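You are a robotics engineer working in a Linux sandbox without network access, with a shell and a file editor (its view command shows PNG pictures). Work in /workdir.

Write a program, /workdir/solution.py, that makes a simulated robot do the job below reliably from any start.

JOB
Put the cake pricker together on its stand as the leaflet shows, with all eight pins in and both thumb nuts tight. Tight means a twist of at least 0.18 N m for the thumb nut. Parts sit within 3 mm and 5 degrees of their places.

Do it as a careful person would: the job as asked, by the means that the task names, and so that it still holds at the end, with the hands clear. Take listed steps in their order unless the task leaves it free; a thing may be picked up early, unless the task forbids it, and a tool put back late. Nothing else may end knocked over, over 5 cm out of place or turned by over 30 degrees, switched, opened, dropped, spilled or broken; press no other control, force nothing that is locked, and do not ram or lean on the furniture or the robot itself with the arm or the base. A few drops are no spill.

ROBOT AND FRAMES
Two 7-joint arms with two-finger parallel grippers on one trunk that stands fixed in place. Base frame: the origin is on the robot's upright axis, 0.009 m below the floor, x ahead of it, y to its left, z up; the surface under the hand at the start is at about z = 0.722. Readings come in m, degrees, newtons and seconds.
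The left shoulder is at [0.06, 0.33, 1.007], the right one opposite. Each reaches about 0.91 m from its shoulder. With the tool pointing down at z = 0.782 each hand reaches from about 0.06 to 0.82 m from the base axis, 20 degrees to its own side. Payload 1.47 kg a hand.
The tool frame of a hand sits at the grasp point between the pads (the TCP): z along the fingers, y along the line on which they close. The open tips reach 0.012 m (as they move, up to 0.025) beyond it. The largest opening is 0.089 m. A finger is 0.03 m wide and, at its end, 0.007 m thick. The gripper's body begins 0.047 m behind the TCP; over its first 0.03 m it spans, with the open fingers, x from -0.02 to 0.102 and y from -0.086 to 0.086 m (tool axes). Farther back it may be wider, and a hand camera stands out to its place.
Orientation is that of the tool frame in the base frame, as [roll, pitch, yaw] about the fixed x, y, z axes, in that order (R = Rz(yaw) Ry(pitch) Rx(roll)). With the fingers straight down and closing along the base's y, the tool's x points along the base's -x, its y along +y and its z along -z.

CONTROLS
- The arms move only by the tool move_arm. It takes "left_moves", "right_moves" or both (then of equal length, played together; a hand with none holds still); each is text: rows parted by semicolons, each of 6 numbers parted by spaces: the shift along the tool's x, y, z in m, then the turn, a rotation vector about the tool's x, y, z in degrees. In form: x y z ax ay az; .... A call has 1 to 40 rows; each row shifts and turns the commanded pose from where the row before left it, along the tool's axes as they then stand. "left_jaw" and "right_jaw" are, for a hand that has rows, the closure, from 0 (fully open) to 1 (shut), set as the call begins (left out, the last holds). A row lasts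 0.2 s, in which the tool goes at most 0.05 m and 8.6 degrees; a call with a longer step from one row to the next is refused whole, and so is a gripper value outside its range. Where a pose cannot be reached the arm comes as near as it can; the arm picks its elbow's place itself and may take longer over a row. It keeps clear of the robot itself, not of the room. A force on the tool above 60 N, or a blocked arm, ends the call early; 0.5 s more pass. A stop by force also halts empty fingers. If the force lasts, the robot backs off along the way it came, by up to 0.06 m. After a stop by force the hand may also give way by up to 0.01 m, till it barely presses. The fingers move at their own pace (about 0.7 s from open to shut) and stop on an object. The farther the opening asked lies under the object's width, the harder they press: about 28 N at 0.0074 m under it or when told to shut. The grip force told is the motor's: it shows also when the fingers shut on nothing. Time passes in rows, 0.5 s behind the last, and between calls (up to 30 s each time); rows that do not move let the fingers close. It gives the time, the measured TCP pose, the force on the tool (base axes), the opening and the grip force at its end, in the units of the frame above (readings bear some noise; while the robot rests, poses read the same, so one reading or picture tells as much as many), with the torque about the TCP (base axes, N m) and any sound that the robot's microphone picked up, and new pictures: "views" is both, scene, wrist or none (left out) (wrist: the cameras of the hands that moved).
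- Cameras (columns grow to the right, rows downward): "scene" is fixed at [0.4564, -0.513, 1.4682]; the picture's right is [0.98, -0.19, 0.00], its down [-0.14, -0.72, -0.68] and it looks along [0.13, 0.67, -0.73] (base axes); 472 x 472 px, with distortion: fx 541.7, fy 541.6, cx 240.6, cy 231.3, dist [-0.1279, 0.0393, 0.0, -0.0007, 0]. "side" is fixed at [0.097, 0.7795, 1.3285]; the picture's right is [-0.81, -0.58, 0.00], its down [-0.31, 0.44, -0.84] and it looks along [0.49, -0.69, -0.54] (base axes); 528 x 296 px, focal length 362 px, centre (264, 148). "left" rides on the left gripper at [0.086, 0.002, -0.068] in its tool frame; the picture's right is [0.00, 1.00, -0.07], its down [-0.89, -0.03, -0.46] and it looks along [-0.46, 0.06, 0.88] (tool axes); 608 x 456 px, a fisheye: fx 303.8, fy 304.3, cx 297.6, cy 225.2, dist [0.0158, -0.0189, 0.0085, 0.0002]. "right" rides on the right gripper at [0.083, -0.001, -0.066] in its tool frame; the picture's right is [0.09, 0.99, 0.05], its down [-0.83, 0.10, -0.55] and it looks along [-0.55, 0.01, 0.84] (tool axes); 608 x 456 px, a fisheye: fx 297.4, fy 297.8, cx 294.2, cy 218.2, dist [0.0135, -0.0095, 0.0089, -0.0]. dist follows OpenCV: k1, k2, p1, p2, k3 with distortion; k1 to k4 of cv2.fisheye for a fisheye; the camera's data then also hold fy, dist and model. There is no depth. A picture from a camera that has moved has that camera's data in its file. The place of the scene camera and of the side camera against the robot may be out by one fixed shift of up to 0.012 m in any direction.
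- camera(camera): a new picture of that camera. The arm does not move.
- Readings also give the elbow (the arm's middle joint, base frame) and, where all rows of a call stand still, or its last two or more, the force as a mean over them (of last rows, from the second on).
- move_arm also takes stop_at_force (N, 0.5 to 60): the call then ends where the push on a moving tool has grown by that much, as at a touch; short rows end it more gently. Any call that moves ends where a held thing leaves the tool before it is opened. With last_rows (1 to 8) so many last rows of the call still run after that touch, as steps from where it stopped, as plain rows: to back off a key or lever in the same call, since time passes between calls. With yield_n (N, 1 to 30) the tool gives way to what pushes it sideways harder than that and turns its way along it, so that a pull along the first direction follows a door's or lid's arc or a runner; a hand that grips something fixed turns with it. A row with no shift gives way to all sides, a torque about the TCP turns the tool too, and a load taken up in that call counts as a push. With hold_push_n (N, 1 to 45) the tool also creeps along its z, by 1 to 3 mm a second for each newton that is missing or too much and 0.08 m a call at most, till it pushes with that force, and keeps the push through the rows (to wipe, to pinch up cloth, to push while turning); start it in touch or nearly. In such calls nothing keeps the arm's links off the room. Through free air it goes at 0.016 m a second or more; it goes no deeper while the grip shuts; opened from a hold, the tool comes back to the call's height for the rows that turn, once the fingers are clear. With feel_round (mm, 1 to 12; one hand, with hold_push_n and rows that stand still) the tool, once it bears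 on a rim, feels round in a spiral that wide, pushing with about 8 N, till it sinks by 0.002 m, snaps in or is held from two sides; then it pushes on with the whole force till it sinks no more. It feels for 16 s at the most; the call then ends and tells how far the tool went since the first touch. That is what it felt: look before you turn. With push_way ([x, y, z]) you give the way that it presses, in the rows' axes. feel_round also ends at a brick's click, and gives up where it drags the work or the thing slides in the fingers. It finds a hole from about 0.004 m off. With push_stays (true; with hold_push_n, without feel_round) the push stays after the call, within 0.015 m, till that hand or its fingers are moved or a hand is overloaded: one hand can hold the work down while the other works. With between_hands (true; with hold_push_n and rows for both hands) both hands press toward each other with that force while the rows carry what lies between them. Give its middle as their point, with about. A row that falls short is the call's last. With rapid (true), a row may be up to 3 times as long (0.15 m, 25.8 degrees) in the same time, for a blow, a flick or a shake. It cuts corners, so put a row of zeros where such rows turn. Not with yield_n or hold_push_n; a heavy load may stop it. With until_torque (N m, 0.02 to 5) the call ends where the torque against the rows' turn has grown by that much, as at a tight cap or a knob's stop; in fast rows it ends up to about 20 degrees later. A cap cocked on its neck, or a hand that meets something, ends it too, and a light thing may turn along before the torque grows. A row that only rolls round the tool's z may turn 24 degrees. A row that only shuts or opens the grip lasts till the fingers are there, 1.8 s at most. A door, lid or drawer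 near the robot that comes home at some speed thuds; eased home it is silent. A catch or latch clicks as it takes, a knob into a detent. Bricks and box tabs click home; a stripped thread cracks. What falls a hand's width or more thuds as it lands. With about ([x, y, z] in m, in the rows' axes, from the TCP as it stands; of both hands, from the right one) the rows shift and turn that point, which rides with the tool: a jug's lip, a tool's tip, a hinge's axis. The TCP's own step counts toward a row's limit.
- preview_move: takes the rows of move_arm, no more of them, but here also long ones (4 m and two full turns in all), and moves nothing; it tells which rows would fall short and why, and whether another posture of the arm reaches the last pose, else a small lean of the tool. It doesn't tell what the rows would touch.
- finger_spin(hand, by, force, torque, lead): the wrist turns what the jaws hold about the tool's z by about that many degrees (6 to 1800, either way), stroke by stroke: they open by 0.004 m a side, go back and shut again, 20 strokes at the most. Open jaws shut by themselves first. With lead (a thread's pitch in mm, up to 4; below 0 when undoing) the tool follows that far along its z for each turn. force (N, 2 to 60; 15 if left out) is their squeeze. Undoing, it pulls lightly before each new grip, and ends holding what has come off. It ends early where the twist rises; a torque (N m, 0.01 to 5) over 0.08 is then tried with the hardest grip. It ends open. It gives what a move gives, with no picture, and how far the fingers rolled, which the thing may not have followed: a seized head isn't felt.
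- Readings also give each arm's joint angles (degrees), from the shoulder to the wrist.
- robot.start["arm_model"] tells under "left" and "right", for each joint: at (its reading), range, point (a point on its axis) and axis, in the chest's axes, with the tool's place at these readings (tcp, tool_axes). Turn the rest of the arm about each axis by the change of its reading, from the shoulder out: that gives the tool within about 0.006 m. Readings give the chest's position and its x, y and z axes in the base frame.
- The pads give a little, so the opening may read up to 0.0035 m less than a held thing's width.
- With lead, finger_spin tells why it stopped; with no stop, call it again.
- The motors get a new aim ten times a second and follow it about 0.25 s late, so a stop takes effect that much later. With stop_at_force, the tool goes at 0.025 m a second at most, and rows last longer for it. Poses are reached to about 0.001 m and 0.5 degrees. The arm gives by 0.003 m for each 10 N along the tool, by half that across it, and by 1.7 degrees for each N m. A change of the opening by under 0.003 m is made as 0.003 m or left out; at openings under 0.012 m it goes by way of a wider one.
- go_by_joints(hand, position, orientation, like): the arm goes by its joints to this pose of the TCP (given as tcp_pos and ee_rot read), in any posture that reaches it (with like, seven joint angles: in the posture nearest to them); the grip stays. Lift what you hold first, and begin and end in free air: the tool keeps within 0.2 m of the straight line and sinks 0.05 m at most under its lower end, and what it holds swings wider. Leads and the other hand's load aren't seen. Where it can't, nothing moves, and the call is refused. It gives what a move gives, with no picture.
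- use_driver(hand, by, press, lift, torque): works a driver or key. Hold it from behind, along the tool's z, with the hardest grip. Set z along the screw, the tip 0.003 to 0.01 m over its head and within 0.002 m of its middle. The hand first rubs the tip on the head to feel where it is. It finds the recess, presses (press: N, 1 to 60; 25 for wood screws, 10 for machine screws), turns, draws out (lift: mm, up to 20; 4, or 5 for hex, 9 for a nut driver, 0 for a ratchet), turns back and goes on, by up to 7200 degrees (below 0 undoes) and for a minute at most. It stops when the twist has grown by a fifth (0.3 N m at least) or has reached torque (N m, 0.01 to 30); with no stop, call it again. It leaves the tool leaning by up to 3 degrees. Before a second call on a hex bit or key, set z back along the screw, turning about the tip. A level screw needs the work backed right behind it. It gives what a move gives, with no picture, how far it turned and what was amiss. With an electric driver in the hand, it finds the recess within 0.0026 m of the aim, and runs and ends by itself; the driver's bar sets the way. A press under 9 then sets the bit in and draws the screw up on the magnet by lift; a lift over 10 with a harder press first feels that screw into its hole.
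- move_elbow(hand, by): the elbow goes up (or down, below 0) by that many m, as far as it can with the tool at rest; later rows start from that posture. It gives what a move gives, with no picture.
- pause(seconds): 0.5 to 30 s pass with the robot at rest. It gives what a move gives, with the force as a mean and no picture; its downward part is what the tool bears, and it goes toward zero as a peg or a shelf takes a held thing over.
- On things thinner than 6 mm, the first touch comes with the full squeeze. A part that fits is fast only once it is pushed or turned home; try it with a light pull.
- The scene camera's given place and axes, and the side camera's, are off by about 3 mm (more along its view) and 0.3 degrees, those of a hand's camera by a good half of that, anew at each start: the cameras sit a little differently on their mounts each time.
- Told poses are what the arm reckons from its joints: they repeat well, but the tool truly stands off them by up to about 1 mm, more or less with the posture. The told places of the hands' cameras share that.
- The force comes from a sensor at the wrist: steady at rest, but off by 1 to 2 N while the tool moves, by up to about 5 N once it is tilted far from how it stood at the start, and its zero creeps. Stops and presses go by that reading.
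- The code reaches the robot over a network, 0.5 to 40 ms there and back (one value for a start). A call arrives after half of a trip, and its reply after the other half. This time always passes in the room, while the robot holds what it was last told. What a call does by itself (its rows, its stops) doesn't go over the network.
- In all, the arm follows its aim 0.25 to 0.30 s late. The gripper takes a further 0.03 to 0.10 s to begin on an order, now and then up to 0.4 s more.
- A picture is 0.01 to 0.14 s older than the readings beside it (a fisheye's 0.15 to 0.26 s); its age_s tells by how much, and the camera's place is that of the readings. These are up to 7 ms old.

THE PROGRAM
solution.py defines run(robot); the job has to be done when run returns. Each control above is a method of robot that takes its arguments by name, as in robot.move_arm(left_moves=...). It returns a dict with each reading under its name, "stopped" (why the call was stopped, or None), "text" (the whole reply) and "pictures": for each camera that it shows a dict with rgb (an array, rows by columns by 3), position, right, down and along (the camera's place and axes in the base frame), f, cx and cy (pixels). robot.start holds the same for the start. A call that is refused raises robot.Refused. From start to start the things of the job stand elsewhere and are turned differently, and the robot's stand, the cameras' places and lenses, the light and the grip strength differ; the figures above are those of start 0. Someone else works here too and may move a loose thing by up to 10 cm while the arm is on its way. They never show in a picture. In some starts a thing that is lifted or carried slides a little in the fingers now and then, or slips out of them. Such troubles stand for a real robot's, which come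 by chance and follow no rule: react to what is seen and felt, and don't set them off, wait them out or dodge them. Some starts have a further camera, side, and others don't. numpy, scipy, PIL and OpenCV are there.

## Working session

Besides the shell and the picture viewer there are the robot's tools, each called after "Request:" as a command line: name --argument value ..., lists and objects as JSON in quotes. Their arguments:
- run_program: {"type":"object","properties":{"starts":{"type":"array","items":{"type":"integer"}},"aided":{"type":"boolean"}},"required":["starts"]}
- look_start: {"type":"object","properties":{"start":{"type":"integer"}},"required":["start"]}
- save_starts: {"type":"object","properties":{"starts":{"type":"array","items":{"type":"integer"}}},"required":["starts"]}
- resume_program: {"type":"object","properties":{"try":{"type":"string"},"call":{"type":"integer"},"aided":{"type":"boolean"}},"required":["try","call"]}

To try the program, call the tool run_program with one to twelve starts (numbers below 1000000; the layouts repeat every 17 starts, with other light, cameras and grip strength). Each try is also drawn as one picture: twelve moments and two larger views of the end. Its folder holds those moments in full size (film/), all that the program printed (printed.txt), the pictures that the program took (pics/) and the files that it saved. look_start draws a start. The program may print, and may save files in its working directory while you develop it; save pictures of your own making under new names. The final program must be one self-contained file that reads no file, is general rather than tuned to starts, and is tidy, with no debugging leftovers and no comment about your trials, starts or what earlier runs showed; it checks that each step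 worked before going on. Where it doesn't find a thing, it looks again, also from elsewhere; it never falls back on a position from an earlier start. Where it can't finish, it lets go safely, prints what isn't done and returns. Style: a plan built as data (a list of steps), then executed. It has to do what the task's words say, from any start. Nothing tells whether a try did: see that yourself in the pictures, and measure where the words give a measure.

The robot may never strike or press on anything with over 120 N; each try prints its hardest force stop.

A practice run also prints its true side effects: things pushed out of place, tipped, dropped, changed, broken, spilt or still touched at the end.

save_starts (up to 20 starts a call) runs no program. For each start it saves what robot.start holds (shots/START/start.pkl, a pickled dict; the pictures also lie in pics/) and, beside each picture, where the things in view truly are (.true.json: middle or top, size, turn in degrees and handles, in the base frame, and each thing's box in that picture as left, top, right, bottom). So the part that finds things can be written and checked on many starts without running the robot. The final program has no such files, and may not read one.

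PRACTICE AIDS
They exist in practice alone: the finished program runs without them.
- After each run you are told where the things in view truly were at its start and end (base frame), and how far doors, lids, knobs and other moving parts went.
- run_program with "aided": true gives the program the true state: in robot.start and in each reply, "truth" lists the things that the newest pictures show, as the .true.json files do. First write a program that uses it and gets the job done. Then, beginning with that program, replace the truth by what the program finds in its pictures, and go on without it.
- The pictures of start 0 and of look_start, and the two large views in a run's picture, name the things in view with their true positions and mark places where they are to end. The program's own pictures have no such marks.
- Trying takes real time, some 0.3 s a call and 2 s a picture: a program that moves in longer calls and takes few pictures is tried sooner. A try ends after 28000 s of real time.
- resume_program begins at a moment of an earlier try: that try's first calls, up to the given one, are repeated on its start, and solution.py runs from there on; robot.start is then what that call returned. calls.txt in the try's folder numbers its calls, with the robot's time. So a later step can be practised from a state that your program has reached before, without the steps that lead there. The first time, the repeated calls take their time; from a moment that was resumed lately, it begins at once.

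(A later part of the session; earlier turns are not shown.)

View /tmp/m.png

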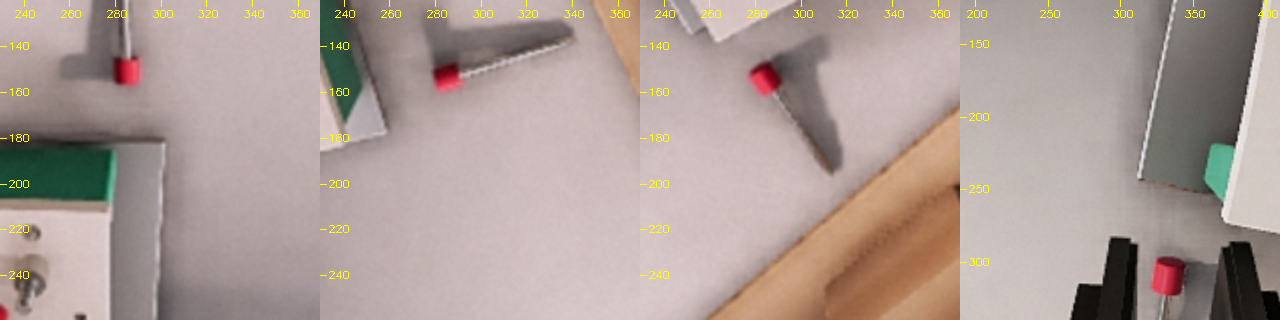

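```bash
cd /workdir && wc -l src/*.py && cat src/00_head.py src/10_parts.py src/20_view.py src/30_find.py
```

```text
  130 src/00_head.py
   43 src/10_parts.py
  313 src/20_view.py
  206 src/30_find.py
  214 src/40_hand.py
  197 src/50_job.py
  391 src/60_steps.py
   46 src/70_plan.py
 1540 total
"""Assemble the cake pricker on its stand: plate, eight pins, cover and two thumb nuts.

The parts are found with the hand cameras by fitting their known proportions to the pictures.
The job is a list of steps (see make_plan); each step is checked before the next begins.
"""
import itertools
from collections import namedtuple
from functools import cache, cached_property, partial

import cv2
import numpy as np
from scipy import ndimage
from scipy.optimize import linear_sum_assignment
from scipy.spatial.transform import Rotation

MM = 0.001
UP = np.array([0.0, 0.0, 1.0])
FLAT = np.array([1.0, 1.0, 0.0])


class Setback(Exception):
    """A step did not go as expected; it may be tried again after a new look."""


# ---------------------------------------------------------------- geometry

def norm(v):
    return np.linalg.norm(v, axis=-1)


def unit(v):
    v = np.asarray(v, float)
    return v / (norm(v)[..., None] + 1e-12)


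def wrap(angle, period=360.0):
    return (angle + period / 2) % period - period / 2


def bearing(v):
    return np.degrees(np.arctan2(v[1], v[0]))


def toward(heading):
    return np.array([np.cos(np.radians(heading)), np.sin(np.radians(heading)), 0.0])


def turn(axis, angle):
    return Rotation.from_rotvec(unit(axis) * angle, degrees=True).as_matrix()


def turn_vector(matrix):
    return Rotation.from_matrix(matrix).as_rotvec(degrees=True)


def angle_between(a, b):
    return np.degrees(np.arccos(np.clip((unit(a) * unit(b)).sum(-1), -1, 1)))


class Pose:
    """Place and axes of a tool or part, and the part's size against its nominal one."""

    def __init__(self, place, axes=None, size=(1.0, 1.0, 1.0)):
        self.place = np.array(place, float)
        self.axes = np.eye(3) if axes is None else np.array(axes, float)
        self.size = np.array(size, float)

    def at(self, points):
        return self.place + (np.asarray(points, float) * self.size) @ self.axes.T

    def local(self, points):
        return (np.asarray(points, float) - self.place) @ self.axes / self.size

    def shifted(self, by):
        return Pose(self.place + by, self.axes, self.size)

    def raised(self, by):
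        return self.shifted(UP * by)

    def turned(self, rotation, about=None):
        about = self.place if about is None else about
        return Pose(about + rotation @ (self.place - about), rotation @ self.axes, self.size)

    def carried(self, old, new):
        """Where this pose goes when it is fixed to a frame that moves from old to new."""
        return self.turned(new.axes @ old.axes.T, old.place).shifted(new.place - old.place)

    @property
    def heading(self):
        return bearing(self.axes[:, 0])

    @property
    def tilt(self):
        return angle_between(self.axes[:, 2], UP)


ORIGIN = Pose((0, 0, 0))


def box(xs, ys, zs):
    return np.array(list(itertools.product(xs, ys, zs)), float) * MM


def cylinder(radius, zs):
    return np.array([radius * toward(a) + z * UP for z in zs for a in range(0, 360, 15)]) * MM


def clearance(points, obstacles):
    """The least distance from points to obstacles, each a pose and a box; negative inside one."""
    least = np.inf
    for pose, corners in obstacles:
        local = pose.local(points)
        outside = np.maximum(corners.min(0) - local, local - corners.max(0))
        least = min(least, (norm(np.maximum(outside, 0)) + np.minimum(outside.max(1), 0)).min())
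    return least


def cheapest(options):
    """The option, a tuple that begins with its cost, that costs least."""
    return min(options, key=lambda option: option[0])


def search_pattern(pitch, length, breadth):
    """Level offsets on a honeycomb within an ellipse of these half axes (mm), likeliest first."""
    grid = np.array([(i + j % 2 / 2, j * 0.87, 0) for i in range(-9, 10) for j in range(-9, 10)]) * pitch
    spread = np.hypot(grid[:, 0] / length, grid[:, 1] / breadth)
    order = np.argsort(spread, kind="stable")
    return grid[order][spread[order] <= 1] * MM


# ---------------------------------------------------------------- the parts' proportions
# Figures are nominal millimetres; the true width and height scales are measured in each run.

Shape = namedtuple("Shape", "colour solids screens roughness", defaults=((), 0.0))

STAND_TOP = 58 * MM
STAND = Shape("teal", [box((side * 77, side * 89), (-27.7, 27.7), (-51.6, -0.3)) for side in (-1, 1)])
DOWEL_HEIGHT = 13 * MM

PLATE_THICKNESS = 8 * MM
PLATE_WIDTH = 56 * MM
PLATE = Shape("white", [box((-92, 92), (-28, 28), (-8, 0))])
PIN_HOLES = box((45, 15, -15, -45), (-17, 17), (0,))
BACK_ROW, FRONT_ROW = (0, 2, 4, 6), (1, 3, 5, 7)
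DOWEL_HOLES = box((83, -83), (0,), (0,))
STUDS = box((68, -68), (0,), (0,))
STUD_HEIGHT = 25 * MM

HEAD_WIDTH = 11 * MM
HEAD_HEIGHT = 10 * MM
SHAFT_LENGTH = 48 * MM
LYING_SLOPE = -4.8
HEAD = Shape("red", [cylinder(5.4, (-4.75, 4.75))])
BLOCK_HOLES = box((-60, -20, 20, 60), (-25, 25), (0,))

COVER_THICKNESS = 5 * MM
KNOB_WIDTH = 38 * MM
KNOB = np.vstack([cylinder(21, (17, 38)), cylinder(14, (0, 44))])
COVER = Shape("teal", [box((-78, 78), (-27.9, 27.9), (-5.2, 0))], screens=[KNOB])

NUT_WIDTH = 25 * MM
NUT_HEIGHT = 15 * MM
NUT = Shape("dark", [cylinder(12.6, (-11.3, -0.3))], roughness=0.6 * MM)

# Heights of the upper faces of the mounted parts above the top of the stand.
PLATE_LEVEL = PLATE_THICKNESS
COVER_LEVEL = PLATE_LEVEL + HEAD_HEIGHT + COVER_THICKNESS

# Room that the stand and the parts on it take up, from the top of the stand.
ASSEMBLY = [box((-94, 94), (-50, 50), (-90, -52)), box((-92, 92), (-28, 28), (-90, 23)),
            box((-81, 81), (-13, 13), (0, 45)), box((-19, 19), (-19, 19), (0, 65))]


# ---------------------------------------------------------------- pictures

def tip_reach(width):
    """How far the finger tips stand beyond the TCP at this opening."""
    return np.interp(width / MM, (0, 11, 27, 40, 55, 70, 80, 89),
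                     (25.0, 25.4, 25.3, 24.3, 22.3, 18.9, 15.8, 12.5)) * MM


def sample(image, px):
    """Values of an image at fractional pixels (an array whose last axis is column, row)."""
    if image.ndim == 3:
        return np.stack([sample(image[..., i], px) for i in range(image.shape[2])], -1)
    return ndimage.map_coordinates(image, [px[..., 1], px[..., 0]], order=1, mode="nearest")


def disc(diameter):
    side = int(diameter) | 1
    return cv2.getStructuringElement(cv2.MORPH_ELLIPSE, (side, side))


class View:
    """One fisheye picture of a hand camera, with the hand's pose and opening at that moment."""

    def __init__(self, picture, tool, width):
        self.rgb = np.asarray(picture["rgb"], np.float32)
        self.picture, self.tool, self.width = picture, tool, width
        self.place = np.array(picture["position"], float)
        left, _, right = np.linalg.svd(np.array([picture[k] for k in ("right", "down", "along")], float).T)
        self.axes = left @ right
        self.focal = np.array([picture["f"], picture.get("fy", picture["f"])], float)
        self.centre = np.array([picture["cx"], picture["cy"]], float)
        self.lens = np.append(np.array(picture["dist"], float)[3::-1], 1.0)

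    def corrected(self, mount, gains):
        """The same view with the camera's mount error and colour cast taken out."""
        view = View(self.picture, self.tool, self.width)
        view.place = view.place + self.tool.axes @ mount
        view.rgb = np.minimum(view.rgb * gains, 255 * gains.min())
        return view

    def project(self, points):
        q = (np.asarray(points, float) - self.place) @ self.axes
        across = norm(q[..., :2]) + 1e-12
        angle = np.arctan2(across, q[..., 2])
        spread = angle * np.polyval(self.lens, np.minimum(angle, 1.4) ** 2) / across
        return q[..., :2] * spread[..., None] * self.focal + self.centre

    def rays(self, px):
        m = (np.asarray(px, float) - self.centre) / self.focal
        angle = bent = norm(m) + 1e-12
        for _ in range(6):
            angle = bent / np.polyval(self.lens, angle ** 2)
        local = np.concatenate([m * (np.sin(angle) / bent)[..., None], np.cos(angle)[..., None]], -1)
        return local @ self.axes.T

    def on_plane(self, px, point, normal=UP):
        rays = self.rays(px)
        return self.place + rays * (((point - self.place) @ normal) / (rays @ normal))[..., None]

    def pixel_size(self, point):
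        return norm(point - self.place) / self.focal[0]

    def outline(self, corners):
        """Indices of the corners of a convex solid that make up its silhouette."""
        q = (corners - self.place) @ self.axes
        flat = (q[:, :2] / np.maximum(q[:, 2:], 0.1 * norm(q)[:, None]) * 1000).astype(np.float32)
        return cv2.convexHull(flat, returnPoints=False).ravel()

    def paint(self, mask, corners, value):
        ring = corners[self.outline(corners)]
        dense = np.linspace(ring, np.roll(ring, -1, 0), 6, endpoint=False, axis=1).reshape(-1, 3)
        cv2.fillPoly(mask, [np.round(self.project(dense)).astype(np.int32)], value)

    @cached_property
    def free(self):
        """Mask of the pixels that show the room, not the gripper or the lens's dark rim."""
        mask = np.zeros(self.rgb.shape[:2], np.uint8)
        cv2.circle(mask, tuple(int(c) for c in self.centre), int(self.focal[0] * 0.99), 1, -1)
        mask[[0, 1, -2, -1]] = 0
        mask[:, [0, 1, -2, -1]] = 0
        gap, tip = self.width / 2 / MM - 0.8, tip_reach(self.width) / MM
        for side in (-1, 1):
            for outer, back, front in ((8.5, 14, 0.5), (15, 45, 11), (65, 60, 33)):
                part = box((-15, 16), (side * gap, side * (gap + outer)), (tip - back, tip - front))
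                self.paint(mask, self.tool.at(part), 0)
        self.paint(mask, self.tool.at(box((-20, 24), (-70, 70), (-70, -42))), 0)
        return mask

    def hide(self, corners):
        """Leave out what lies behind a solid, such as a part in the hand."""
        self.paint(self.free, corners, 0)

    def is_free(self, px, screens=()):
        mask = self.free.copy() if screens else self.free
        for corners in screens:
            self.paint(mask, corners, 0)
        return sample(mask, np.round(np.atleast_2d(px))) > 0

    def sees(self, points):
        return self.is_free(self.project(points))

    @cached_property
    def smooth(self):
        return cv2.GaussianBlur(self.rgb, (0, 0), 0.7)

    @cached_property
    def grey(self):
        return self.smooth.mean(2)

    # The colour maps are positive where a pixel has that colour.
    @cached_property
    def red(self):
        r, g, b = cv2.split(self.smooth)
        return np.minimum(r - 2 * g + b, 1.5 * (r - b)) / (np.minimum(r + g + b, 220) + 30) - 0.19

    @cached_property
    def teal(self):
        r, g, b = cv2.split(self.smooth)
        return np.minimum(g - r, 1.5 * (b - r)) / (np.minimum(g + r, 140) + 20) - 0.17

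    @cached_property
    def dark(self):
        value = 1.5 * self.smooth.max(2) - 0.5 * self.smooth.min(2)
        level = np.median(self.grey[self.free > 0])
        around = cv2.morphologyEx(self.smooth.max(2), cv2.MORPH_CLOSE, np.ones((111, 111), np.uint8))
        return 0.4 * np.log((0.21 * (level + around) + 20) / (value + 20))

    def blobs(self, colour, least=12, level=0.0):
        """Centre pixels of the patches of one colour, and the angles that their radii subtend."""
        mask = ((getattr(self, colour) > level) & (self.free > 0)).astype(np.uint8)
        mask = cv2.morphologyEx(mask, cv2.MORPH_OPEN, disc(3))
        _, _, stats, centres = cv2.connectedComponentsWithStats(mask)
        keep = stats[1:, cv2.CC_STAT_AREA] >= least
        px, area = centres[1:][keep], stats[1:, cv2.CC_STAT_AREA][keep]
        area = area * np.sinc(norm((px - self.centre) / self.focal) / np.pi)
        return px, np.sqrt(area / np.pi) / self.focal[0]

    def spots(self, diameter):
        """Centre pixels of small round dark spots of about this diameter, and the colour round them."""
        ground = cv2.morphologyEx(self.grey, cv2.MORPH_CLOSE, disc(2 * diameter + 4))
        depth = (ground - self.grey) / (ground + 10) * self.free
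        peak = cv2.dilate(depth, disc(diameter + 4))
        weight = np.clip((depth / (peak + 1e-6) - 0.3) / 0.3, 0, 1) * (peak > 0.2) * (depth > 0.08)
        labels, count = ndimage.label(weight > 0)
        index = np.arange(1, count + 1)
        area = ndimage.sum(weight, labels, index) / (np.pi / 4 * (diameter ** 2 + 4))
        index = index[(area > 0.2) & (area < 4)]
        if not len(index):
            return np.zeros((0, 2)), np.zeros((0, 3))
        px = np.array(ndimage.center_of_mass(weight, labels, index))[:, ::-1]
        ring = px[:, None] + np.array([toward(a)[:2] for a in range(0, 360, 30)]) * (diameter + 1.5)
        darkest = np.percentile(sample(self.grey, ring), 20, axis=1)
        keep = sample(self.grey, px) < 0.85 * darkest
        return px[keep], np.median(sample(self.smooth, ring), axis=1)[keep]

    def sharpen_edges(self, px, normals, span=3.0):
        """Move edge pixels along their normals to where the colour is halfway between both sides."""
        steps = np.arange(-span, span + 0.01, 0.25)
        profile = sample(self.rgb, px[:, None] + normals[:, None] * steps[:, None])
        inner, outer = profile[:, :3].mean(1), profile[:, -3:].mean(1)
        contrast = norm(inner - outer)
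        share = np.einsum("nsc,nc->ns", profile - outer[:, None], inner - outer) / (contrast[:, None] ** 2 + 1)
        shift = np.clip(2 * share - 0.5, 0, 1).sum(1) * 0.25 - span - 0.125
        return px + normals * np.where(contrast > 12, shift, 0)[:, None], contrast

    def find_edges(self, colour, px, normals, reach):
        """The pixel along each outward normal, within reach, at which the colour ends most clearly."""
        steps = np.arange(-reach - 2, reach + 2.01, 0.5)
        level = sample(getattr(self, colour), px[:, None] + normals[:, None] * steps[:, None])
        ends = (level[:, :-8] > -0.08) * np.where(level[:, 8:] < 0.04, 1.0, 0.5 * (colour == "dark"))
        fall = (level[:, 2:-6] - level[:, 6:-2]) * ends * (1 - 0.4 * np.abs(steps[4:-4]) / reach)
        edges = px + normals * steps[4:-4][fall.argmax(1)][:, None]
        found = (fall.max(1) > 0.04) & self.is_free(edges + 2 * normals)
        return self.sharpen_edges(edges, normals)[0], found


# ---------------------------------------------------------------- fitting parts to pictures

Sighting = namedtuple("Sighting", "view points px normals")


def freedom(xy=0.05, z=0.0, tilt=0.0, yaw=0.0, wide=0.0, tall=0.0):
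    """How far a fit may move a pose: metres, degrees and shares of its size; zero holds it."""
    return np.array([xy, xy, z, tilt, tilt, yaw, wide, tall])


def nudged(pose, by):
    rotation = Rotation.from_rotvec(by[3:6], degrees=True).as_matrix()
< truncated lines 372-417 >
...ints):
                finest = min(finest, view.pixel_size(pose.place))
                reach = max(3.0, (share * doubt + 2 * shape.roughness) / view.pixel_size(pose.place))
                edges, found = view.find_edges(shape.colour, px, normals, reach)
                found &= view.is_free(edges, [pose.at(screen) for screen in shape.screens])
                sightings.append(Sighting(view, points[found], edges[found], normals[found]))
                shown += len(points)
        if sum(len(s.px) for s in sightings) < 8:
            return guess, 0.0
        rough = shape.roughness / finest
        pose, x = adjust(guess, sightings, free, max(1.2, 0.4 * share * doubt / finest) + 2 * rough, x)
        agreed = (np.abs(misfit(pose, sightings)) < 1.5 + rough).sum() / shown
    return pose, agreed


def point_sighting(view, points, px):
    normals = np.tile(np.eye(2), (len(px), 1))
    return Sighting(view, np.repeat(points, 2, 0), np.repeat(px, 2, 0), normals)


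def pair_up(expected, seen, limit):
    """Indices of the expected and the seen points that are each other's nearest within a limit."""
    if not len(seen) or not len(expected):
        return np.zeros(0, int), np.zeros(0, int)
    distance = norm(expected[:, None] - seen[None])
    nearest = distance.argmin(1)
    mutual = distance.argmin(0)[nearest] == np.arange(len(expected))
    index = np.flatnonzero((distance.min(1) < limit) & mutual)
    return index, nearest[index]


def finger_edges(width):
    """Points on the edges that the open fingers show to their camera, with the edges' directions."""
    points, ways = [], []
    for side in (-1, 1):
        y = width / 2 / MM - 0.3
        for start, end, count in (((-13.4, y, -18.3), (-13.4, y, 4.7), 10), ((-8.4, y, 9.7), (11.6, y, 9.7), 8),
                                  ((16.6, y + 3, 8.8), (16.6, y + 5, 8.8), 4),
                                  ((16.6, y + 6.95, 5.8), (16.6, y + 6.95, -1.2), 5)):
            line = np.linspace(start, end, count) * (1, side, 1) * MM
            points.append(line)
            ways.append(np.tile(side * unit(line[-1] - line[0]), (count, 1)))
    return np.vstack(points), np.vstack(ways)


def mount_error(views):
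    """How far a hand camera truly sits from its told place (tool axes), judged by the open fingers."""
    grid = box(*[np.arange(-8, 8.1, 0.8)] * 3)
    score, lines = 0, []
    for view in views:
        points, ways = finger_edges(view.width)
        px = view.project(view.tool.at(points))
        normals = unit((view.project(view.tool.at(points + 0.1 * MM * ways)) - px)[:, ::-1] * (1, -1))
        trial = view.project(view.tool.at(points - grid[:, None]))
        level = np.log(view.smooth.max(2) + 15)
        rise = sample(level, trial + 1.5 * normals) - sample(level, trial - 1.5 * normals)
        score = score + np.clip(rise, -0.3, 0.9).mean(1)
        lines.append((view, points, normals))
    rough, errors = grid[score.argmax()], []
    for view, points, normals in lines:
        guess = Pose(view.tool.at(-rough), view.tool.axes)
        edges, contrast = view.sharpen_edges(view.project(guess.at(points)), normals, 4.0)
        clear = contrast > 40
        seen = Sighting(view, points[clear], edges[clear], normals[clear])
        errors.append(-view.tool.local(adjust(guess, [seen], freedom(0.003, 0.003))[0].place))
    return np.median(errors, axis=0)


def colour_gains(views):
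    """Gains that make the commonest colour of the views, the table's, grey."""
    pixels = np.vstack([view.smooth[view.free > 0][::7] for view in views])
    pixels = pixels[(pixels.min(1) > 30) & (pixels.max(1) < 250)]
    tint = pixels / pixels.mean(1, keepdims=True)
    common = np.median(tint, axis=0)
    for radius in (0.12, 0.08, 0.06):
        near = norm(tint - common) < radius
        common = tint[near].mean(0) if near.any() else common
    return (1 / common).astype(np.float32)


# ---------------------------------------------------------------- finding the parts

def crossings(views, colour, least, most):
    """Points at which like patches of two or more views meet; least and most bound their radius."""
    marks = [(i, view.place, view.rays(px), spread) for i, view in enumerate(views)
             for px, spread in zip(*view.blobs(colour))]
    if len(marks) < 2:
        return []
    source, origin, ray, spread = (np.array(column) for column in zip(*marks))
    options = []
    for a, b in itertools.combinations(range(len(marks)), 2):
        cosine, base = ray[a] @ ray[b], origin[b] - origin[a]
        if source[a] == source[b] or cosine > 0.985:
            continue
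        point = origin[a] + ray[a] * (base @ ray[a] - cosine * (base @ ray[b])) / (1 - cosine ** 2)
        depth = ((point - origin) * ray).sum(1)
        miss = norm(origin + ray * depth[:, None] - point)
        agree = (miss < 1.5 * MM + 0.007 * depth) & (spread * depth > least) & (spread * depth < most)
        if agree[a] and agree[b]:
            options.append((miss[agree].mean() / (3 * MM) - agree.sum(), np.flatnonzero(agree)))
    points, used = [], set()
    for _, group in sorted(options, key=lambda option: option[0]):
        if used.isdisjoint(group):
            used.update(group)
            across = np.eye(3) - ray[group, :, None] * ray[group, None, :]
            points.append(np.linalg.solve(across.sum(0), np.einsum("nij,nj->i", across, origin[group])))
    return points


def match_pattern(points, pattern, stretch, limit):
    """The level pose of a flat pattern that covers most of the points, and how many it covers."""
    best, best_score = None, 0
    if len(points) < 4:
        return best, 0
    seen, model = points[:, 0] + 1j * points[:, 1], pattern[:, 0] + 1j * pattern[:, 1]
    for a, b in itertools.combinations(range(len(model)), 2):
        if abs(model[b] - model[a]) < np.abs(model).mean():
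            continue
        factor = (seen[None] - seen[:, None]) / (model[b] - model[a])
        first, second = np.nonzero(np.abs(np.abs(factor) - 1) < stretch)
        if not len(first):
            continue
        factor = factor[first, second]
        middle = seen[first] - factor * model[a]
        miss = np.abs((middle[:, None] + factor[:, None] * model)[..., None] - seen).min(2) / limit
        score = np.where(miss < 1, 1 - miss / len(model), 0).sum(1)
        k = score.argmax()
        if score[k] > best_score:
            place = (middle[k].real, middle[k].imag, points[:, 2].mean())
            best, best_score = Pose(place, turn(UP, np.degrees(np.angle(factor[k]))), [abs(factor[k])] * 3), score[k]
    return best, int(np.ceil(best_score))


def find_stand(views, height, size, free):
    """The empty stand, with its origin midway between the tops of its two cheeks."""
    best, best_share = None, 0.55
    for view in views:
        px, spread = view.blobs("teal", 60)
        places = view.on_plane(px, UP * (height - 0.43 * STAND_TOP * size[2]))
        radii = spread * norm(places - view.place)
        for a, b in itertools.combinations(places[(radii > 10 * MM) & (radii < 37 * MM)], 2):
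            middle = (a + b) / 2 * FLAT + UP * height
            known = best is not None and best_share > 0.75 and norm(best.place - middle) < 0.02
            if 0.135 < norm(a - b) < 0.2 and not known:
                guess = Pose(middle, turn(UP, bearing(a - b) % 180), size)
                pose, share = fit_outline(STAND, guess, views, free, 0.015)
                if share > best_share:
                    best, best_share = pose, share
    return best


def find_cover(views, height, size, free):
    """The cover, with its origin in the middle of its upper face."""
    best, best_share = None, 0.55
    for view in views:
        mask = cv2.morphologyEx(((view.teal > 0) & (view.free > 0)).astype(np.uint8), cv2.MORPH_OPEN, disc(3))
        contours = cv2.findContours(mask, cv2.RETR_EXTERNAL, cv2.CHAIN_APPROX_NONE)[0]
        patches = [view.on_plane(c[:, 0], UP * height)[:, :2] / MM for c in contours if cv2.contourArea(c) > 200]
        for a, b in itertools.combinations_with_replacement(patches, 2):
            middle, sides, angle = cv2.minAreaRect(np.vstack([a, b]).astype(np.float32))
            if 120 < max(sides) / size[0] < 185 and 42 < min(sides) / size[0] < 75:
                guess = Pose((*np.multiply(middle, MM), height), turn(UP, angle + 90 * (sides[0] < sides[1])), size)
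                pose, share = fit_outline(COVER, guess, views, free, 0.01)
                if share > best_share:
                    best, best_share = pose, share
    return best


def plate_marks(view, place):
    """Pixels of what may be open holes of the white plate near a place, and of pin heads."""
    holes, ground = view.spots(4.4 * MM / view.pixel_size(place))
    pale = ground[:, 2] > 0.78 * ground.max(1, initial=0)
    pale &= ground[:, 0] > 0.78 * ground.max(1, initial=0)
    return holes[pale], view.blobs("red")[0]


def plate_rim(view, pose):
    """The edges at which the plate's bright upper face ends against what lies below."""
    points, px, normals = silhouette(view, PLATE, pose)
    edges = view.sharpen_edges(px, normals)[0]
    edges, contrast = view.sharpen_edges(edges, normals, 2.5)
    brighter = sample(view.grey, edges - 2 * normals) > sample(view.grey, edges + 2 * normals)
    clear = brighter & (contrast > 25) & (points[:, 2] == 0)
    return Sighting(view, points[clear], edges[clear], normals[clear])


def match_holes(view, marks, pose, limit):
    """Pair the plate's holes with the marks: for open and for filled ones, the numbers and a sighting."""
    for points, px in zip((PIN_HOLES, PIN_HOLES + UP * HEAD_HEIGHT / 2), marks):
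        index, match = pair_up(view.project(pose.at(points)), px, limit / view.pixel_size(pose.place))
        yield set(index.tolist()), point_sighting(view, points[index], px[match])


def filled_holes(view, pose):
    return list(match_holes(view, plate_marks(view, pose.place), pose, 3 * MM))[1][0]


def fit_plate(guess, views, free, doubt=6 * MM):
    """Fit the plate by its holes, the heads of pins in them and its rim.

    Gives the pose, with its origin in the middle of the upper face, and the share of the holes that agree.
    """
    marks = [plate_marks(view, guess.place) for view in views]
    pose, x = guess, None
    for limit in (doubt, doubt, 2.5 * MM, 2.5 * MM):
        sightings, matched = [], set()
        for view, seen in zip(views, marks):
            for numbers, sighting in match_holes(view, seen, pose, limit):
                sightings.append(sighting)
                matched |= numbers
            if limit < doubt and norm(view.place - pose.place) < 0.3:
                sightings.append(plate_rim(view, pose))
        if len(matched) < 4:
            return guess, 0.0
        pose, x = adjust(guess, sightings, free, 3.0 if x is None else 0.7, x)
    return pose, len(matched) / len(PIN_HOLES)


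def find_plate(views, height, size, free):
    best, best_score = None, 0.9
    for view in views:
        holes, heads = plate_marks(view, view.place * FLAT + UP * (1.2 * height - 0.2 * view.place[2]))
        points = np.vstack([view.on_plane(holes, UP * height), view.on_plane(heads, UP * (height + HEAD_HEIGHT / 2))])
        points = points[np.argsort(norm(points - view.place))[:70]] * FLAT + UP * height
        found, count = match_pattern(points, np.vstack([PIN_HOLES, DOWEL_HOLES]) * size, 0.17, 3 * MM)
        if count >= 7:
            place = view.place + (found.place - view.place) / (found.size[0] if free[2] > 2 * MM else 1)
            pose, share = fit_plate(Pose(place, found.axes, size), views, free)
            if share + 0.01 * count > best_score:
                best, best_score = pose, share + 0.01 * count
    return best


def find_shaft(views, head, headings, slopes):
    """The direction in which a thin line runs from a pin's head, and how plainly it shows."""
    ways = np.array([toward(a) * np.cos(np.radians(b)) + UP * np.sin(np.radians(b)) for a in headings for b in slopes])
    points = head + ways[:, None] * np.linspace(9, 47, 18)[:, None] * MM
    total, weight = 0, 1e-6
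    for view in views:
        if view.sees(head)[0] and norm(view.place - head) < 0.5:
            px, size = view.project(points), view.pixel_size(head)
            across = unit((px[:, -1] - px[:, 0])[:, ::-1] * (1, -1))
            steps = np.array([-3.2, -1.2, 0, 1.2, 3.2]) * MM / size + (-1, 0, 0, 0, 1)
            level = np.log(sample(view.grey, px[:, :, None] + across[:, None, None] * steps[:, None]) + 20)
            left, right = level[..., 1:4] - level[..., :1], level[..., 1:4] - level[..., 4:]
            ridge = np.sqrt(np.clip(left * right, 0, 4 * np.minimum(left ** 2, right ** 2))).mean(2)
            ridge = np.minimum(ridge, 0.3) * view.is_free(px)
            total, weight = total + np.sort(ridge, axis=1)[:, :13].mean(1) / size ** 2, weight + 1 / size ** 2
    score = total / weight + np.zeros(len(ways))
    return ways[score.argmax()], score.max()


def find_pin(views, head, size):
    """The pose of a pin whose head is at a point, with z from its point to its head; upright if no shaft shows."""
    way, score = find_shaft(views, head, range(0, 360, 3), range(-86, 41, 3))
    if score < 0.05:
        return Pose(head, None, size)
    slope = 90 - angle_between(way, UP)
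    pose = fit_outline(HEAD, Pose(head, attitude(bearing(way), slope - 90), size), views, freedom(0.003, 0.003), 2 * MM)[0]
    fine = np.arange(-6, 6.1, 0.5)
    way, _ = find_shaft(views, pose.place, bearing(way) + fine, slope + fine)
    slope = 90 - angle_between(way, UP)
    return Pose(pose.place, attitude(bearing(way), (LYING_SLOPE if abs(slope - LYING_SLOPE) < 3 else slope) - 90), size)


def find_nuts(views, heights, size):
    """The thumb nuts on surfaces near these heights, best first, with origins in their upper faces."""
    found, tried = [], []
    for view, level, height in itertools.product(views, (0.0, 0.15, -0.1), heights):
        px, spread = view.blobs("dark", 60, level)
        places = view.on_plane(px, UP * (height + 10 * MM))
        ranges = norm(places - view.place)
        for place in places[(np.abs(spread * ranges / size[0] - 14 * MM) < 5 * MM) & (ranges < 0.6)]:
            if any(norm((place - other) * FLAT) < apart for other, apart in tried):
                continue
            guess = Pose(place + UP * 5 * MM, None, size)
            pose, _ = fit_outline(NUT, guess, views, freedom(0.01, 0.006), 6 * MM)
            shares = sorted(fit_outline(NUT, pose, [v], freedom(0.5 * MM), 2 * MM)[1] for v in views)
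            tried.append((place, 2 * MM))
            new = all(norm(pose.place - nut.place) > 15 * MM for _, nut in found)
            if new and shares[-1] > 0.75 and shares[-2:][0] > 0.5 and abs(pose.place[2] - guess.place[2]) < 12 * MM:
                found.append((sum(shares), pose))
                tried.append((pose.place, 15 * MM))
    return [nut for _, nut in sorted(found, key=lambda item: -item[0])]
```

```bash
cd /workdir && cat src/40_hand.py
```

```text
# ---------------------------------------------------------------- the hands

FULL_OPENING = 0.089
FINGER_HALF = 0.015
CAMERA_AT = np.array([0.085, 0.0, -0.067])


def attitude(heading, lean=0.0):
    """Tool axes with the camera side toward the heading and the fingers leaning that way from plumb."""
    return Rotation.from_euler("ZY", (heading, -lean), degrees=True).as_matrix() @ np.diag([1.0, -1.0, -1.0])


def tool_heading(axes):
    return bearing(axes[:, 1]) + 90


def tool_for(point, axes, held_at):
    """The tool pose that brings a point given in tool axes to a point in the room."""
    return Pose(point - axes @ np.asarray(held_at, float), axes)


def pinch(point, heading, lean, width):
    """The tool pose for a grip of this width at a point, with the fingers' lowest edge level with it."""
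    inset = np.clip(1.5 * MM / np.tan(np.radians(max(abs(lean), 1))), min(width / 4, 6 * MM), FINGER_HALF)
    inset *= min(1, (60 - abs(lean)) / 20)
    side = 1 if lean >= 0 else -1
    corner = (-side * FINGER_HALF, 0, tip_reach(width))
    return tool_for(point - toward(heading) * side * inset, attitude(heading, lean), corner)


def upright_lean(held):
    """The lean of the tool at which a held part stands upright."""
    return np.degrees(np.arctan2(held.axes[0, 2], -held.axes[2, 2]))


@cache
def gripper_hull(opening):
    """Points on the outside of the fingers, their linkage, the camera and the wrist (tool axes)."""
    gap, tip = opening / 2 / MM, tip_reach(opening) / MM
    parts = [box((20, 60, 102), (-24, 0, 24), (-47, -95)), cylinder(46, range(-200, -79, 20)),
             cylinder(100, (-215,)), cylinder(116, (-250,))]
    for side in (-1, 1):
        for back, outer in ((0, 7), (8, 8), (16, 12), (26, 15), (38, 22), (50, 34), (72, 52)):
            half = 15 if back < 50 else 20
            parts.append(box(np.linspace(-half, half, 5), (side * gap, side * (gap + outer)), (tip - back,)))
    return np.vstack(parts)


def crowding(tool, opening, obstacles):
    """A cost that grows as the gripper at this pose comes near the obstacles."""
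    gap = clearance(tool.at(gripper_hull(opening)), obstacles) / MM
    return max(0, 12 - gap) + 15 * max(0, 4 - gap)


class Hand:
    """One arm with its gripper and camera. Its aim is the pose last commanded."""

    def __init__(self, robot, side):
        self.robot, self.side = robot, side
        self.sign = 1 if side == "left" else -1
        self.reply = robot.start
        self.aim, self.taken_at = self.pose, None
        self.mount, self.gains = np.zeros(3), np.ones(3, np.float32)
        model = robot.start["arm_model"][side]
        joints = np.array(model["point"])
        self.shoulder = joints[0] + robot.start["chest position"]
        self.span = norm(joints[3] - joints[0]) + norm(joints[4] - joints[3])
        wrist, along = model["tcp"] - joints[5], np.array(model["axis"][6])
        self.wrist_offset, self.tool_length = norm(np.cross(wrist, along)), abs(wrist @ along)

    def reading(self, name):
        return self.reply[f"{self.side}_{name}"]

    @property
    def pose(self):
        axes = Rotation.from_euler("xyz", self.reading("ee_rot"), degrees=True).as_matrix()
        return Pose(self.reading("tcp_pos"), axes)

    @property
    def width(self):
        return self.reading("width")

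    @property
    def force(self):
        return np.array(self.reading("contact_force"))

    def outward(self, point):
        return bearing(point - self.shoulder)

    def wrist_turn(self, pose):
        return wrap(tool_heading(pose.axes) - self.outward(pose.place))

    def spare_reach(self, pose):
        """How much farther the arm could stretch with the tool at this pose; negative if out of reach."""
        flange = (pose.at((0, 0, -self.tool_length)) - self.shoulder) @ pose.axes
        return self.span - np.hypot(flange[2], norm(flange[:2]) - self.wrist_offset)

    def within_reach(self, pose):
        """The pose, drawn toward the shoulder at its height if it is too far out."""
        for _ in range(5):
            pose = pose.shifted(toward(self.outward(pose.place)) * min(0, self.spare_reach(pose) - 0.5 * MM))
        return pose

    def strain(self, pose):
        """A cost that grows as a pose nears the end of the arm's reach or of the wrist's range."""
        spare = self.spare_reach(pose) / MM
        return (max(0, 15 - spare) + 200 * max(0, 2 - spare)
                + 0.02 * abs(self.wrist_turn(pose)) + 2 * max(0, abs(self.wrist_turn(pose)) - 135))

    def call(self, control, **arguments):
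        self.reply = getattr(self.robot, control)(**arguments)
        return self.reply

    def view(self):
        """The picture in the last reply."""
        return View(self.reply["pictures"][self.side], self.pose, self.width).corrected(self.mount, self.gains)

    def path(self, goals, step):
        """Poses a row apart that lead through the goals, turning the wrist the way its range allows."""
        poses, here = [], self.aim
        wrist = self.sign * self.reading("joint angles")[6]
        wrist += wrap(self.wrist_turn(here) - wrist)
        for goal in goals:
            swing = wrap(tool_heading(goal.axes) - tool_heading(here.axes))
            if abs(swing) > 20:
                swing = self.wrist_turn(goal) - wrist + self.outward(goal.place) - self.outward(here.place)
            wrist += swing - self.outward(goal.place) + self.outward(here.place)
            rest = turn_vector((turn(UP, swing) @ here.axes).T @ goal.axes)
            count = max(1, int(np.ceil(max(norm(goal.place - here.place) / step, (abs(swing) + norm(rest)) / 8))))
            for t in np.arange(1, count + 1) / count:
                axes = turn(UP, swing * t) @ here.axes @ turn(rest, norm(rest) * t)
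                poses.append(self.within_reach(Pose(here.place + t * (goal.place - here.place), axes)))
            here = goal
        return poses

    def play(self, poses, opening=None, look=False, **options):
        """Run through the poses, one a row; tells whether a touch or the like ended it early."""
        for first in range(0, len(poses), 40):
            rows = []
            for pose in poses[first:first + 40]:
                row = np.append(self.aim.local(pose.place), turn_vector(self.aim.axes.T @ pose.axes))
                rows.append(" ".join(f"{value:.6f}" for value in row))
                self.aim = pose
            arguments = {f"{self.side}_moves": "; ".join(rows), **options}
            if opening is not None:
                arguments[f"{self.side}_jaw"] = float(np.clip(1 - opening / FULL_OPENING, 0, 1))
            if look and first + 40 >= len(poses):
                arguments["views"] = "wrist"
            if self.call("move_arm", **arguments)["stopped"]:
                self.aim = self.pose
                return True
        return False

    def move(self, *goals, step=0.04, opening=None, look=False):
        """Move through free air and come to rest."""
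        goals = goals or [self.aim]
        for _ in range(3):
            poses = self.path(goals, step)
            if self.play(poses + poses[-1:] * 2, opening, look):
                raise Setback(f"the {self.side} hand was stopped: {self.reply['stopped']}")
            if norm(self.pose.at(CAMERA_AT) - self.aim.at(CAMERA_AT)) < 2.5 * MM:
                return
            self.aim, goals = self.pose, goals[-1:]
            if norm(self.force) > 8:
                break
        raise Setback(f"the {self.side} hand did not reach its pose")

    def look(self, *goals, step=0.04, opening=None):
        self.move(*goals, step=step, opening=opening, look=True)
        return self.view()

    def feel(self, goal, force, step=0.002):
        """Move gently toward a goal; tells whether something was touched on the way."""
        before = self.force
        return self.play(self.path([goal] * 3, step), stop_at_force=force) or norm(self.force - before) > force

    def weigh(self):
        """The downward force that the tool bears at rest."""
        return -self.call("pause", seconds=1.0)[f"{self.side}_mean force"][2]

    def set_opening(self, opening):
        self.play([self.aim] * 3, opening)

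    def grip(self, width, name):
        self.set_opening(0)
        self.taken_at = self.aim
        if abs(self.width - width) > 1.5 * MM + 0.06 * width:
            raise Setback(f"the {self.side} hand did not get a proper hold of the {name}")

    @property
    def holds(self):
        return self.taken_at is not None and self.width > 1.5 * MM

    def release(self, rise=0.035):
        """Open the fingers a little and draw them up and away."""
        self.set_opening(self.width + 8 * MM)
        self.taken_at = None
        self.move(self.aim.raised(rise), step=0.015)

    def spin(self, angle, torque):
        """Screw the nut between the fingers on by an angle at most; tells whether it resisted with the torque."""
        stopped = self.call("finger_spin", hand=self.side, by=angle, force=15, torque=torque, lead=0.8)["stopped"]
        self.aim = self.pose
        if stopped and "twist" not in stopped:
            raise Setback(f"the {self.side} hand was stopped: {stopped}")
        return bool(stopped)

    def raise_elbow(self):
        try:
            self.call("move_elbow", hand=self.side, by=0.3)
        except self.robot.Refused:
            pass
```

```bash
cd /workdir && cat src/50_job.py
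```

```text
# ---------------------------------------------------------------- the workplace

# Rounds of looks over the table: for each hand, places of the TCP (x, y) and leans.
SWEEPS = ({"right": ((0.57, -0.32, 28), (0.64, -0.08, 32)), "left": ((0.58, 0.48, 28), (0.62, 0.22, 32))},
          {"left": ((0.70, 0.12, 38), (0.71, 0.42, 36)), "right": ((0.72, -0.32, 38), (0.72, -0.10, 40))},
          {"right": ((0.46, -0.02, 12), (0.45, -0.30, 12)), "left": ((0.45, 0.42, 12), (0.46, 0.14, 12))})

# The stand and the flat parts that are stacked on it, with the heights of their origins above its top.
Layer = namedtuple("Layer", "name shape level fit find")
STAND_LAYER = Layer("stand", STAND, 0.0, partial(fit_outline, STAND), find_stand)
PLATE_LAYER = Layer("pin plate", PLATE, PLATE_LEVEL, fit_plate, find_plate)
COVER_LAYER = Layer("cover", COVER, COVER_LEVEL, partial(fit_outline, COVER), find_cover)

ANY_WAY = freedom(0.01, 0.01, 5, 5)
ON_THE_LEVEL = freedom(0.01, 0.5 * MM, 0, 5)
IN_PLAIN_SIGHT = np.array([0.039, 0.0, 0.117])


class Workplace:
    """What is known of the table and the parts, and how the hands get about and look."""

    def __init__(self, robot):
        self.hands = {side: Hand(robot, side) for side in ("left", "right")}
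        self.table = np.mean([hand.pose.place[2] for hand in self.hands.values()]) - 0.3
        self.size = np.ones(3)
        self.stand, self.top, self.filled = None, STAND_LAYER, set()
        self.loose, self.pins, self.strays, self.nuts, self.block = {}, [], [], [], []
        self.screwed_on, self.attempt, self.tried = set(), 0, []

    @property
    def tall(self):
        return self.size[2]

    @property
    def travel_height(self):
        return self.table + 0.035 + 0.165 * self.tall

    def home(self, layer):
        """The pose of a layer on the stand."""
        return self.stand.raised(layer.level * self.tall)

    def obstacles(self):
        found = self.block + [(self.stand, corners) for corners in ASSEMBLY[:3 + (self.top is COVER_LAYER)]]
        if self.loose.get("cover"):
            found += [(self.loose["cover"], corners) for corners in (*COVER.solids, KNOB)]
        return found

    def hazard(self, tool, opening, obstacles):
        """A cost that grows as the gripper nears the obstacles, or its camera or the wrist the table."""
        hull = gripper_hull(opening)
        height = (tool.at(hull[hull[:, 2] < -0.04])[:, 2].min() - self.table) / MM
        return crowding(tool, opening, obstacles) + max(0, 30 - height) + 15 * max(0, 12 - height)

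    # ---- getting about

    def rest(self, hand):
        place = np.array([0.40, 0.56 * hand.sign, self.table + 0.28])
        if norm(hand.aim.place - place) > 0.1:
            hand.move(*self.route(hand, Pose(place, attitude(hand.outward(place)))))
            hand.raise_elbow()

    def clear_hands(self):
        for hand in sorted(self.hands.values(), key=lambda hand: -hand.aim.place[2]):
            self.rest(hand)

    def take_turn(self, hand):
        """Send the other hand to its resting place."""
        for other in self.hands.values():
            if other is not hand:
                self.rest(other)

    def way_up(self, pose):
        """Poses that lead to the travelling height and an easy lean: first straight up, then also back."""
        rise = max(0, self.travel_height - pose.place[2])
        first, lean = min(rise, 0.04), 180 - pose.tilt
        back = pose.axes[:, 2] * FLAT * min(1.2, -1.8 * pose.axes[2, 2])
        top = pose.raised(rise).shifted(-back * (rise - first))
        if lean > 45:
            return [pose.raised(first), top.turned(turn(np.cross(UP, pose.axes[:, 2]), lean - 40))]
        return [pose.raised(first), top] if rise > MM else []

    def route(self, hand, goal):
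        """Poses that lead to a goal over everything that stands on the table."""
        here = hand.aim
        if norm((goal.place - here.place) * FLAT) < 0.015 and norm(turn_vector(here.axes.T @ goal.axes)) < 12:
            return [goal]
        return self.way_up(here) + self.way_up(goal)[::-1] + [goal]

    def go_and_look(self, hand, goal, opening=None):
        self.take_turn(hand)
        return hand.look(*self.route(hand, goal), opening=opening)

    def nearest_hand(self, point):
        return min(self.hands.values(), key=lambda hand: norm(hand.shoulder - point))

    # ---- finding the parts

    def sweep(self, looks):
        views = []
        for side, places in looks.items():
            hand, own = self.hands[side], []
            self.clear_hands()
            for x, y, lean in places:
                place = np.array([x, y, self.table + 0.27])
                goal = Pose(place, attitude(hand.outward(place) / 2, lean))
                own.append(hand.look(*self.route(hand, goal), opening=FULL_OPENING))
            if not hand.mount.any():
                hand.mount, hand.gains = mount_error(own), colour_gains(own)
            views += [view.corrected(hand.mount, hand.gains) for view in own]
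        return views

    def survey(self):
        """Look over the table, from further places as long as something is missing."""
        views = []
        for looks in SWEEPS:
            views += self.sweep(looks)
            heads = np.reshape(crossings(views, "red", 4.3 * MM, 8.5 * MM), (-1, 3))
            seen = self.track_stand(views) if self.stand is not None else self.measure_stand(views, heads)
            if seen and self.take_stock(views, heads):
                return
        if not seen:
            raise Setback(f"the {self.top.name} is not to be seen")

    def measure_stand(self, views, heads):
        """Find the stand for the first time, and from it the table's height and the parts' size."""
        if not len(heads):
            return False
        level = np.abs(heads[:, None, 2] - heads[None, :, 2]) < 4 * MM
        height = np.median(heads[level[level.sum(1).argmax()], 2]) - HEAD_HEIGHT / 2
        unknown = freedom(0.02, 0.02, 0, 10, 0.1, 0.1)
        stand = find_stand(views, height, self.size, unknown)
        if stand is None:
            return False
        self.table = stand.place[2] - STAND_TOP * stand.size[2]
        hand = self.nearest_hand(stand.place)
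        close = self.go_and_look(hand, tool_for(stand.place, attitude(hand.outward(stand.place), 15), IN_PLAIN_SIGHT))
        stand, share = fit_outline(STAND, stand, views + [close], unknown)
        if min(share, fit_outline(STAND, stand, [close], ON_THE_LEVEL)[1]) < 0.55:
            return False
        self.stand, self.size = stand, stand.size
        self.table = stand.place[2] - STAND_TOP * self.tall
        return True

    def take_stock(self, views, heads):
        """Note where the parts lie that are still to be put on; tells whether all were found."""
        self.loose = {layer.name: layer.find(views, self.table + 0.026 * self.tall, self.size, freedom(0.02, 0.01, 2, 10))
                      for layer in (PLATE_LAYER, COVER_LAYER) if layer.level > self.top.level}
        if self.top is not COVER_LAYER:
            self.sort_pins(heads)
        levels = [self.table + 4 * MM] + [self.stand.place[2], self.home(COVER_LAYER).place[2]] * (self.attempt > 0)
        nuts = [nut for nut in find_nuts(views, levels, self.size)
                if norm((self.stand.at(STUDS) - nut.place) * FLAT).min() > 8 * MM]
        self.nuts = nuts[:len(STUDS) - len(self.screwed_on)]
        return (None not in self.loose.values() and len(self.nuts) + len(self.screwed_on) == len(STUDS)
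                and len(self.pins) + len(self.strays) + len(self.filled) >= len(PIN_HOLES))

    def sort_pins(self, heads):
        """Tell the pins that are still upright at their block from those that have strayed."""
        plate = self.home(PLATE_LAYER)
        known = [pin.place for pin in self.pins]
        seated = plate.at(PIN_HOLES[sorted(self.filled)] + UP * HEAD_HEIGHT / 2)
        self.pins, self.strays = [], []
        for head in heads:
            level = abs(head[2] - self.stand.place[2] - HEAD_HEIGHT / 2) < 9 * MM
            if level and (self.top is STAND_LAYER or any(norm(head - place) < 5 * MM for place in known)):
                self.pins.append(Pose(head, None, self.size))
            elif self.table - 3 * MM < head[2] < plate.place[2] + 0.06 and np.all(norm(seated - head) > 9 * MM):
                self.strays.append(head)
        heads = np.reshape([pin.place for pin in self.pins], (-1, 3))
        block, count = match_pattern(heads, BLOCK_HOLES * self.size, 0.1, 5 * MM)
        if count >= 4 and not self.filled:
            spread = block.local(heads) / MM
            low, high = spread.min(0) - 15, spread.max(0) + 15
            self.block = [(block, box((low[0], high[0]), (low[1], high[1]), (-100, -4)))]

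    def track_stand(self, views):
        """Note where the stand is now, judged by the topmost part on it; tells whether that was seen."""
        guess = self.home(self.top)
        pose, share = self.top.fit(guess, views, ON_THE_LEVEL)
        if share < 0.55:
            pose = self.top.find(views, guess.place[2], self.size, ON_THE_LEVEL)
        if pose is not None:
            self.stand = Pose(self.stand.place + pose.place - guess.place, turn(UP, pose.heading % 180), self.size)
        return pose is not None

    def watch(self, hand, lean=0, opening=None):
        """Take a close look at the stand, from higher up first if it is not where it was."""
        for rise in (0, 0.12, 0):
            point = self.home(self.top).place
            goal = tool_for(point, attitude(hand.outward(point), lean), IN_PLAIN_SIGHT)
            goal = goal.raised(rise + max(0, point[2] + 0.04 + 0.073 * self.tall - goal.place[2]))
            view = self.go_and_look(hand, goal, opening)
            if self.track_stand([view]) and not rise and norm(self.home(self.top).place - point) < 0.03:
                return view
        raise Setback(f"the {self.top.name} is not where it was")
```

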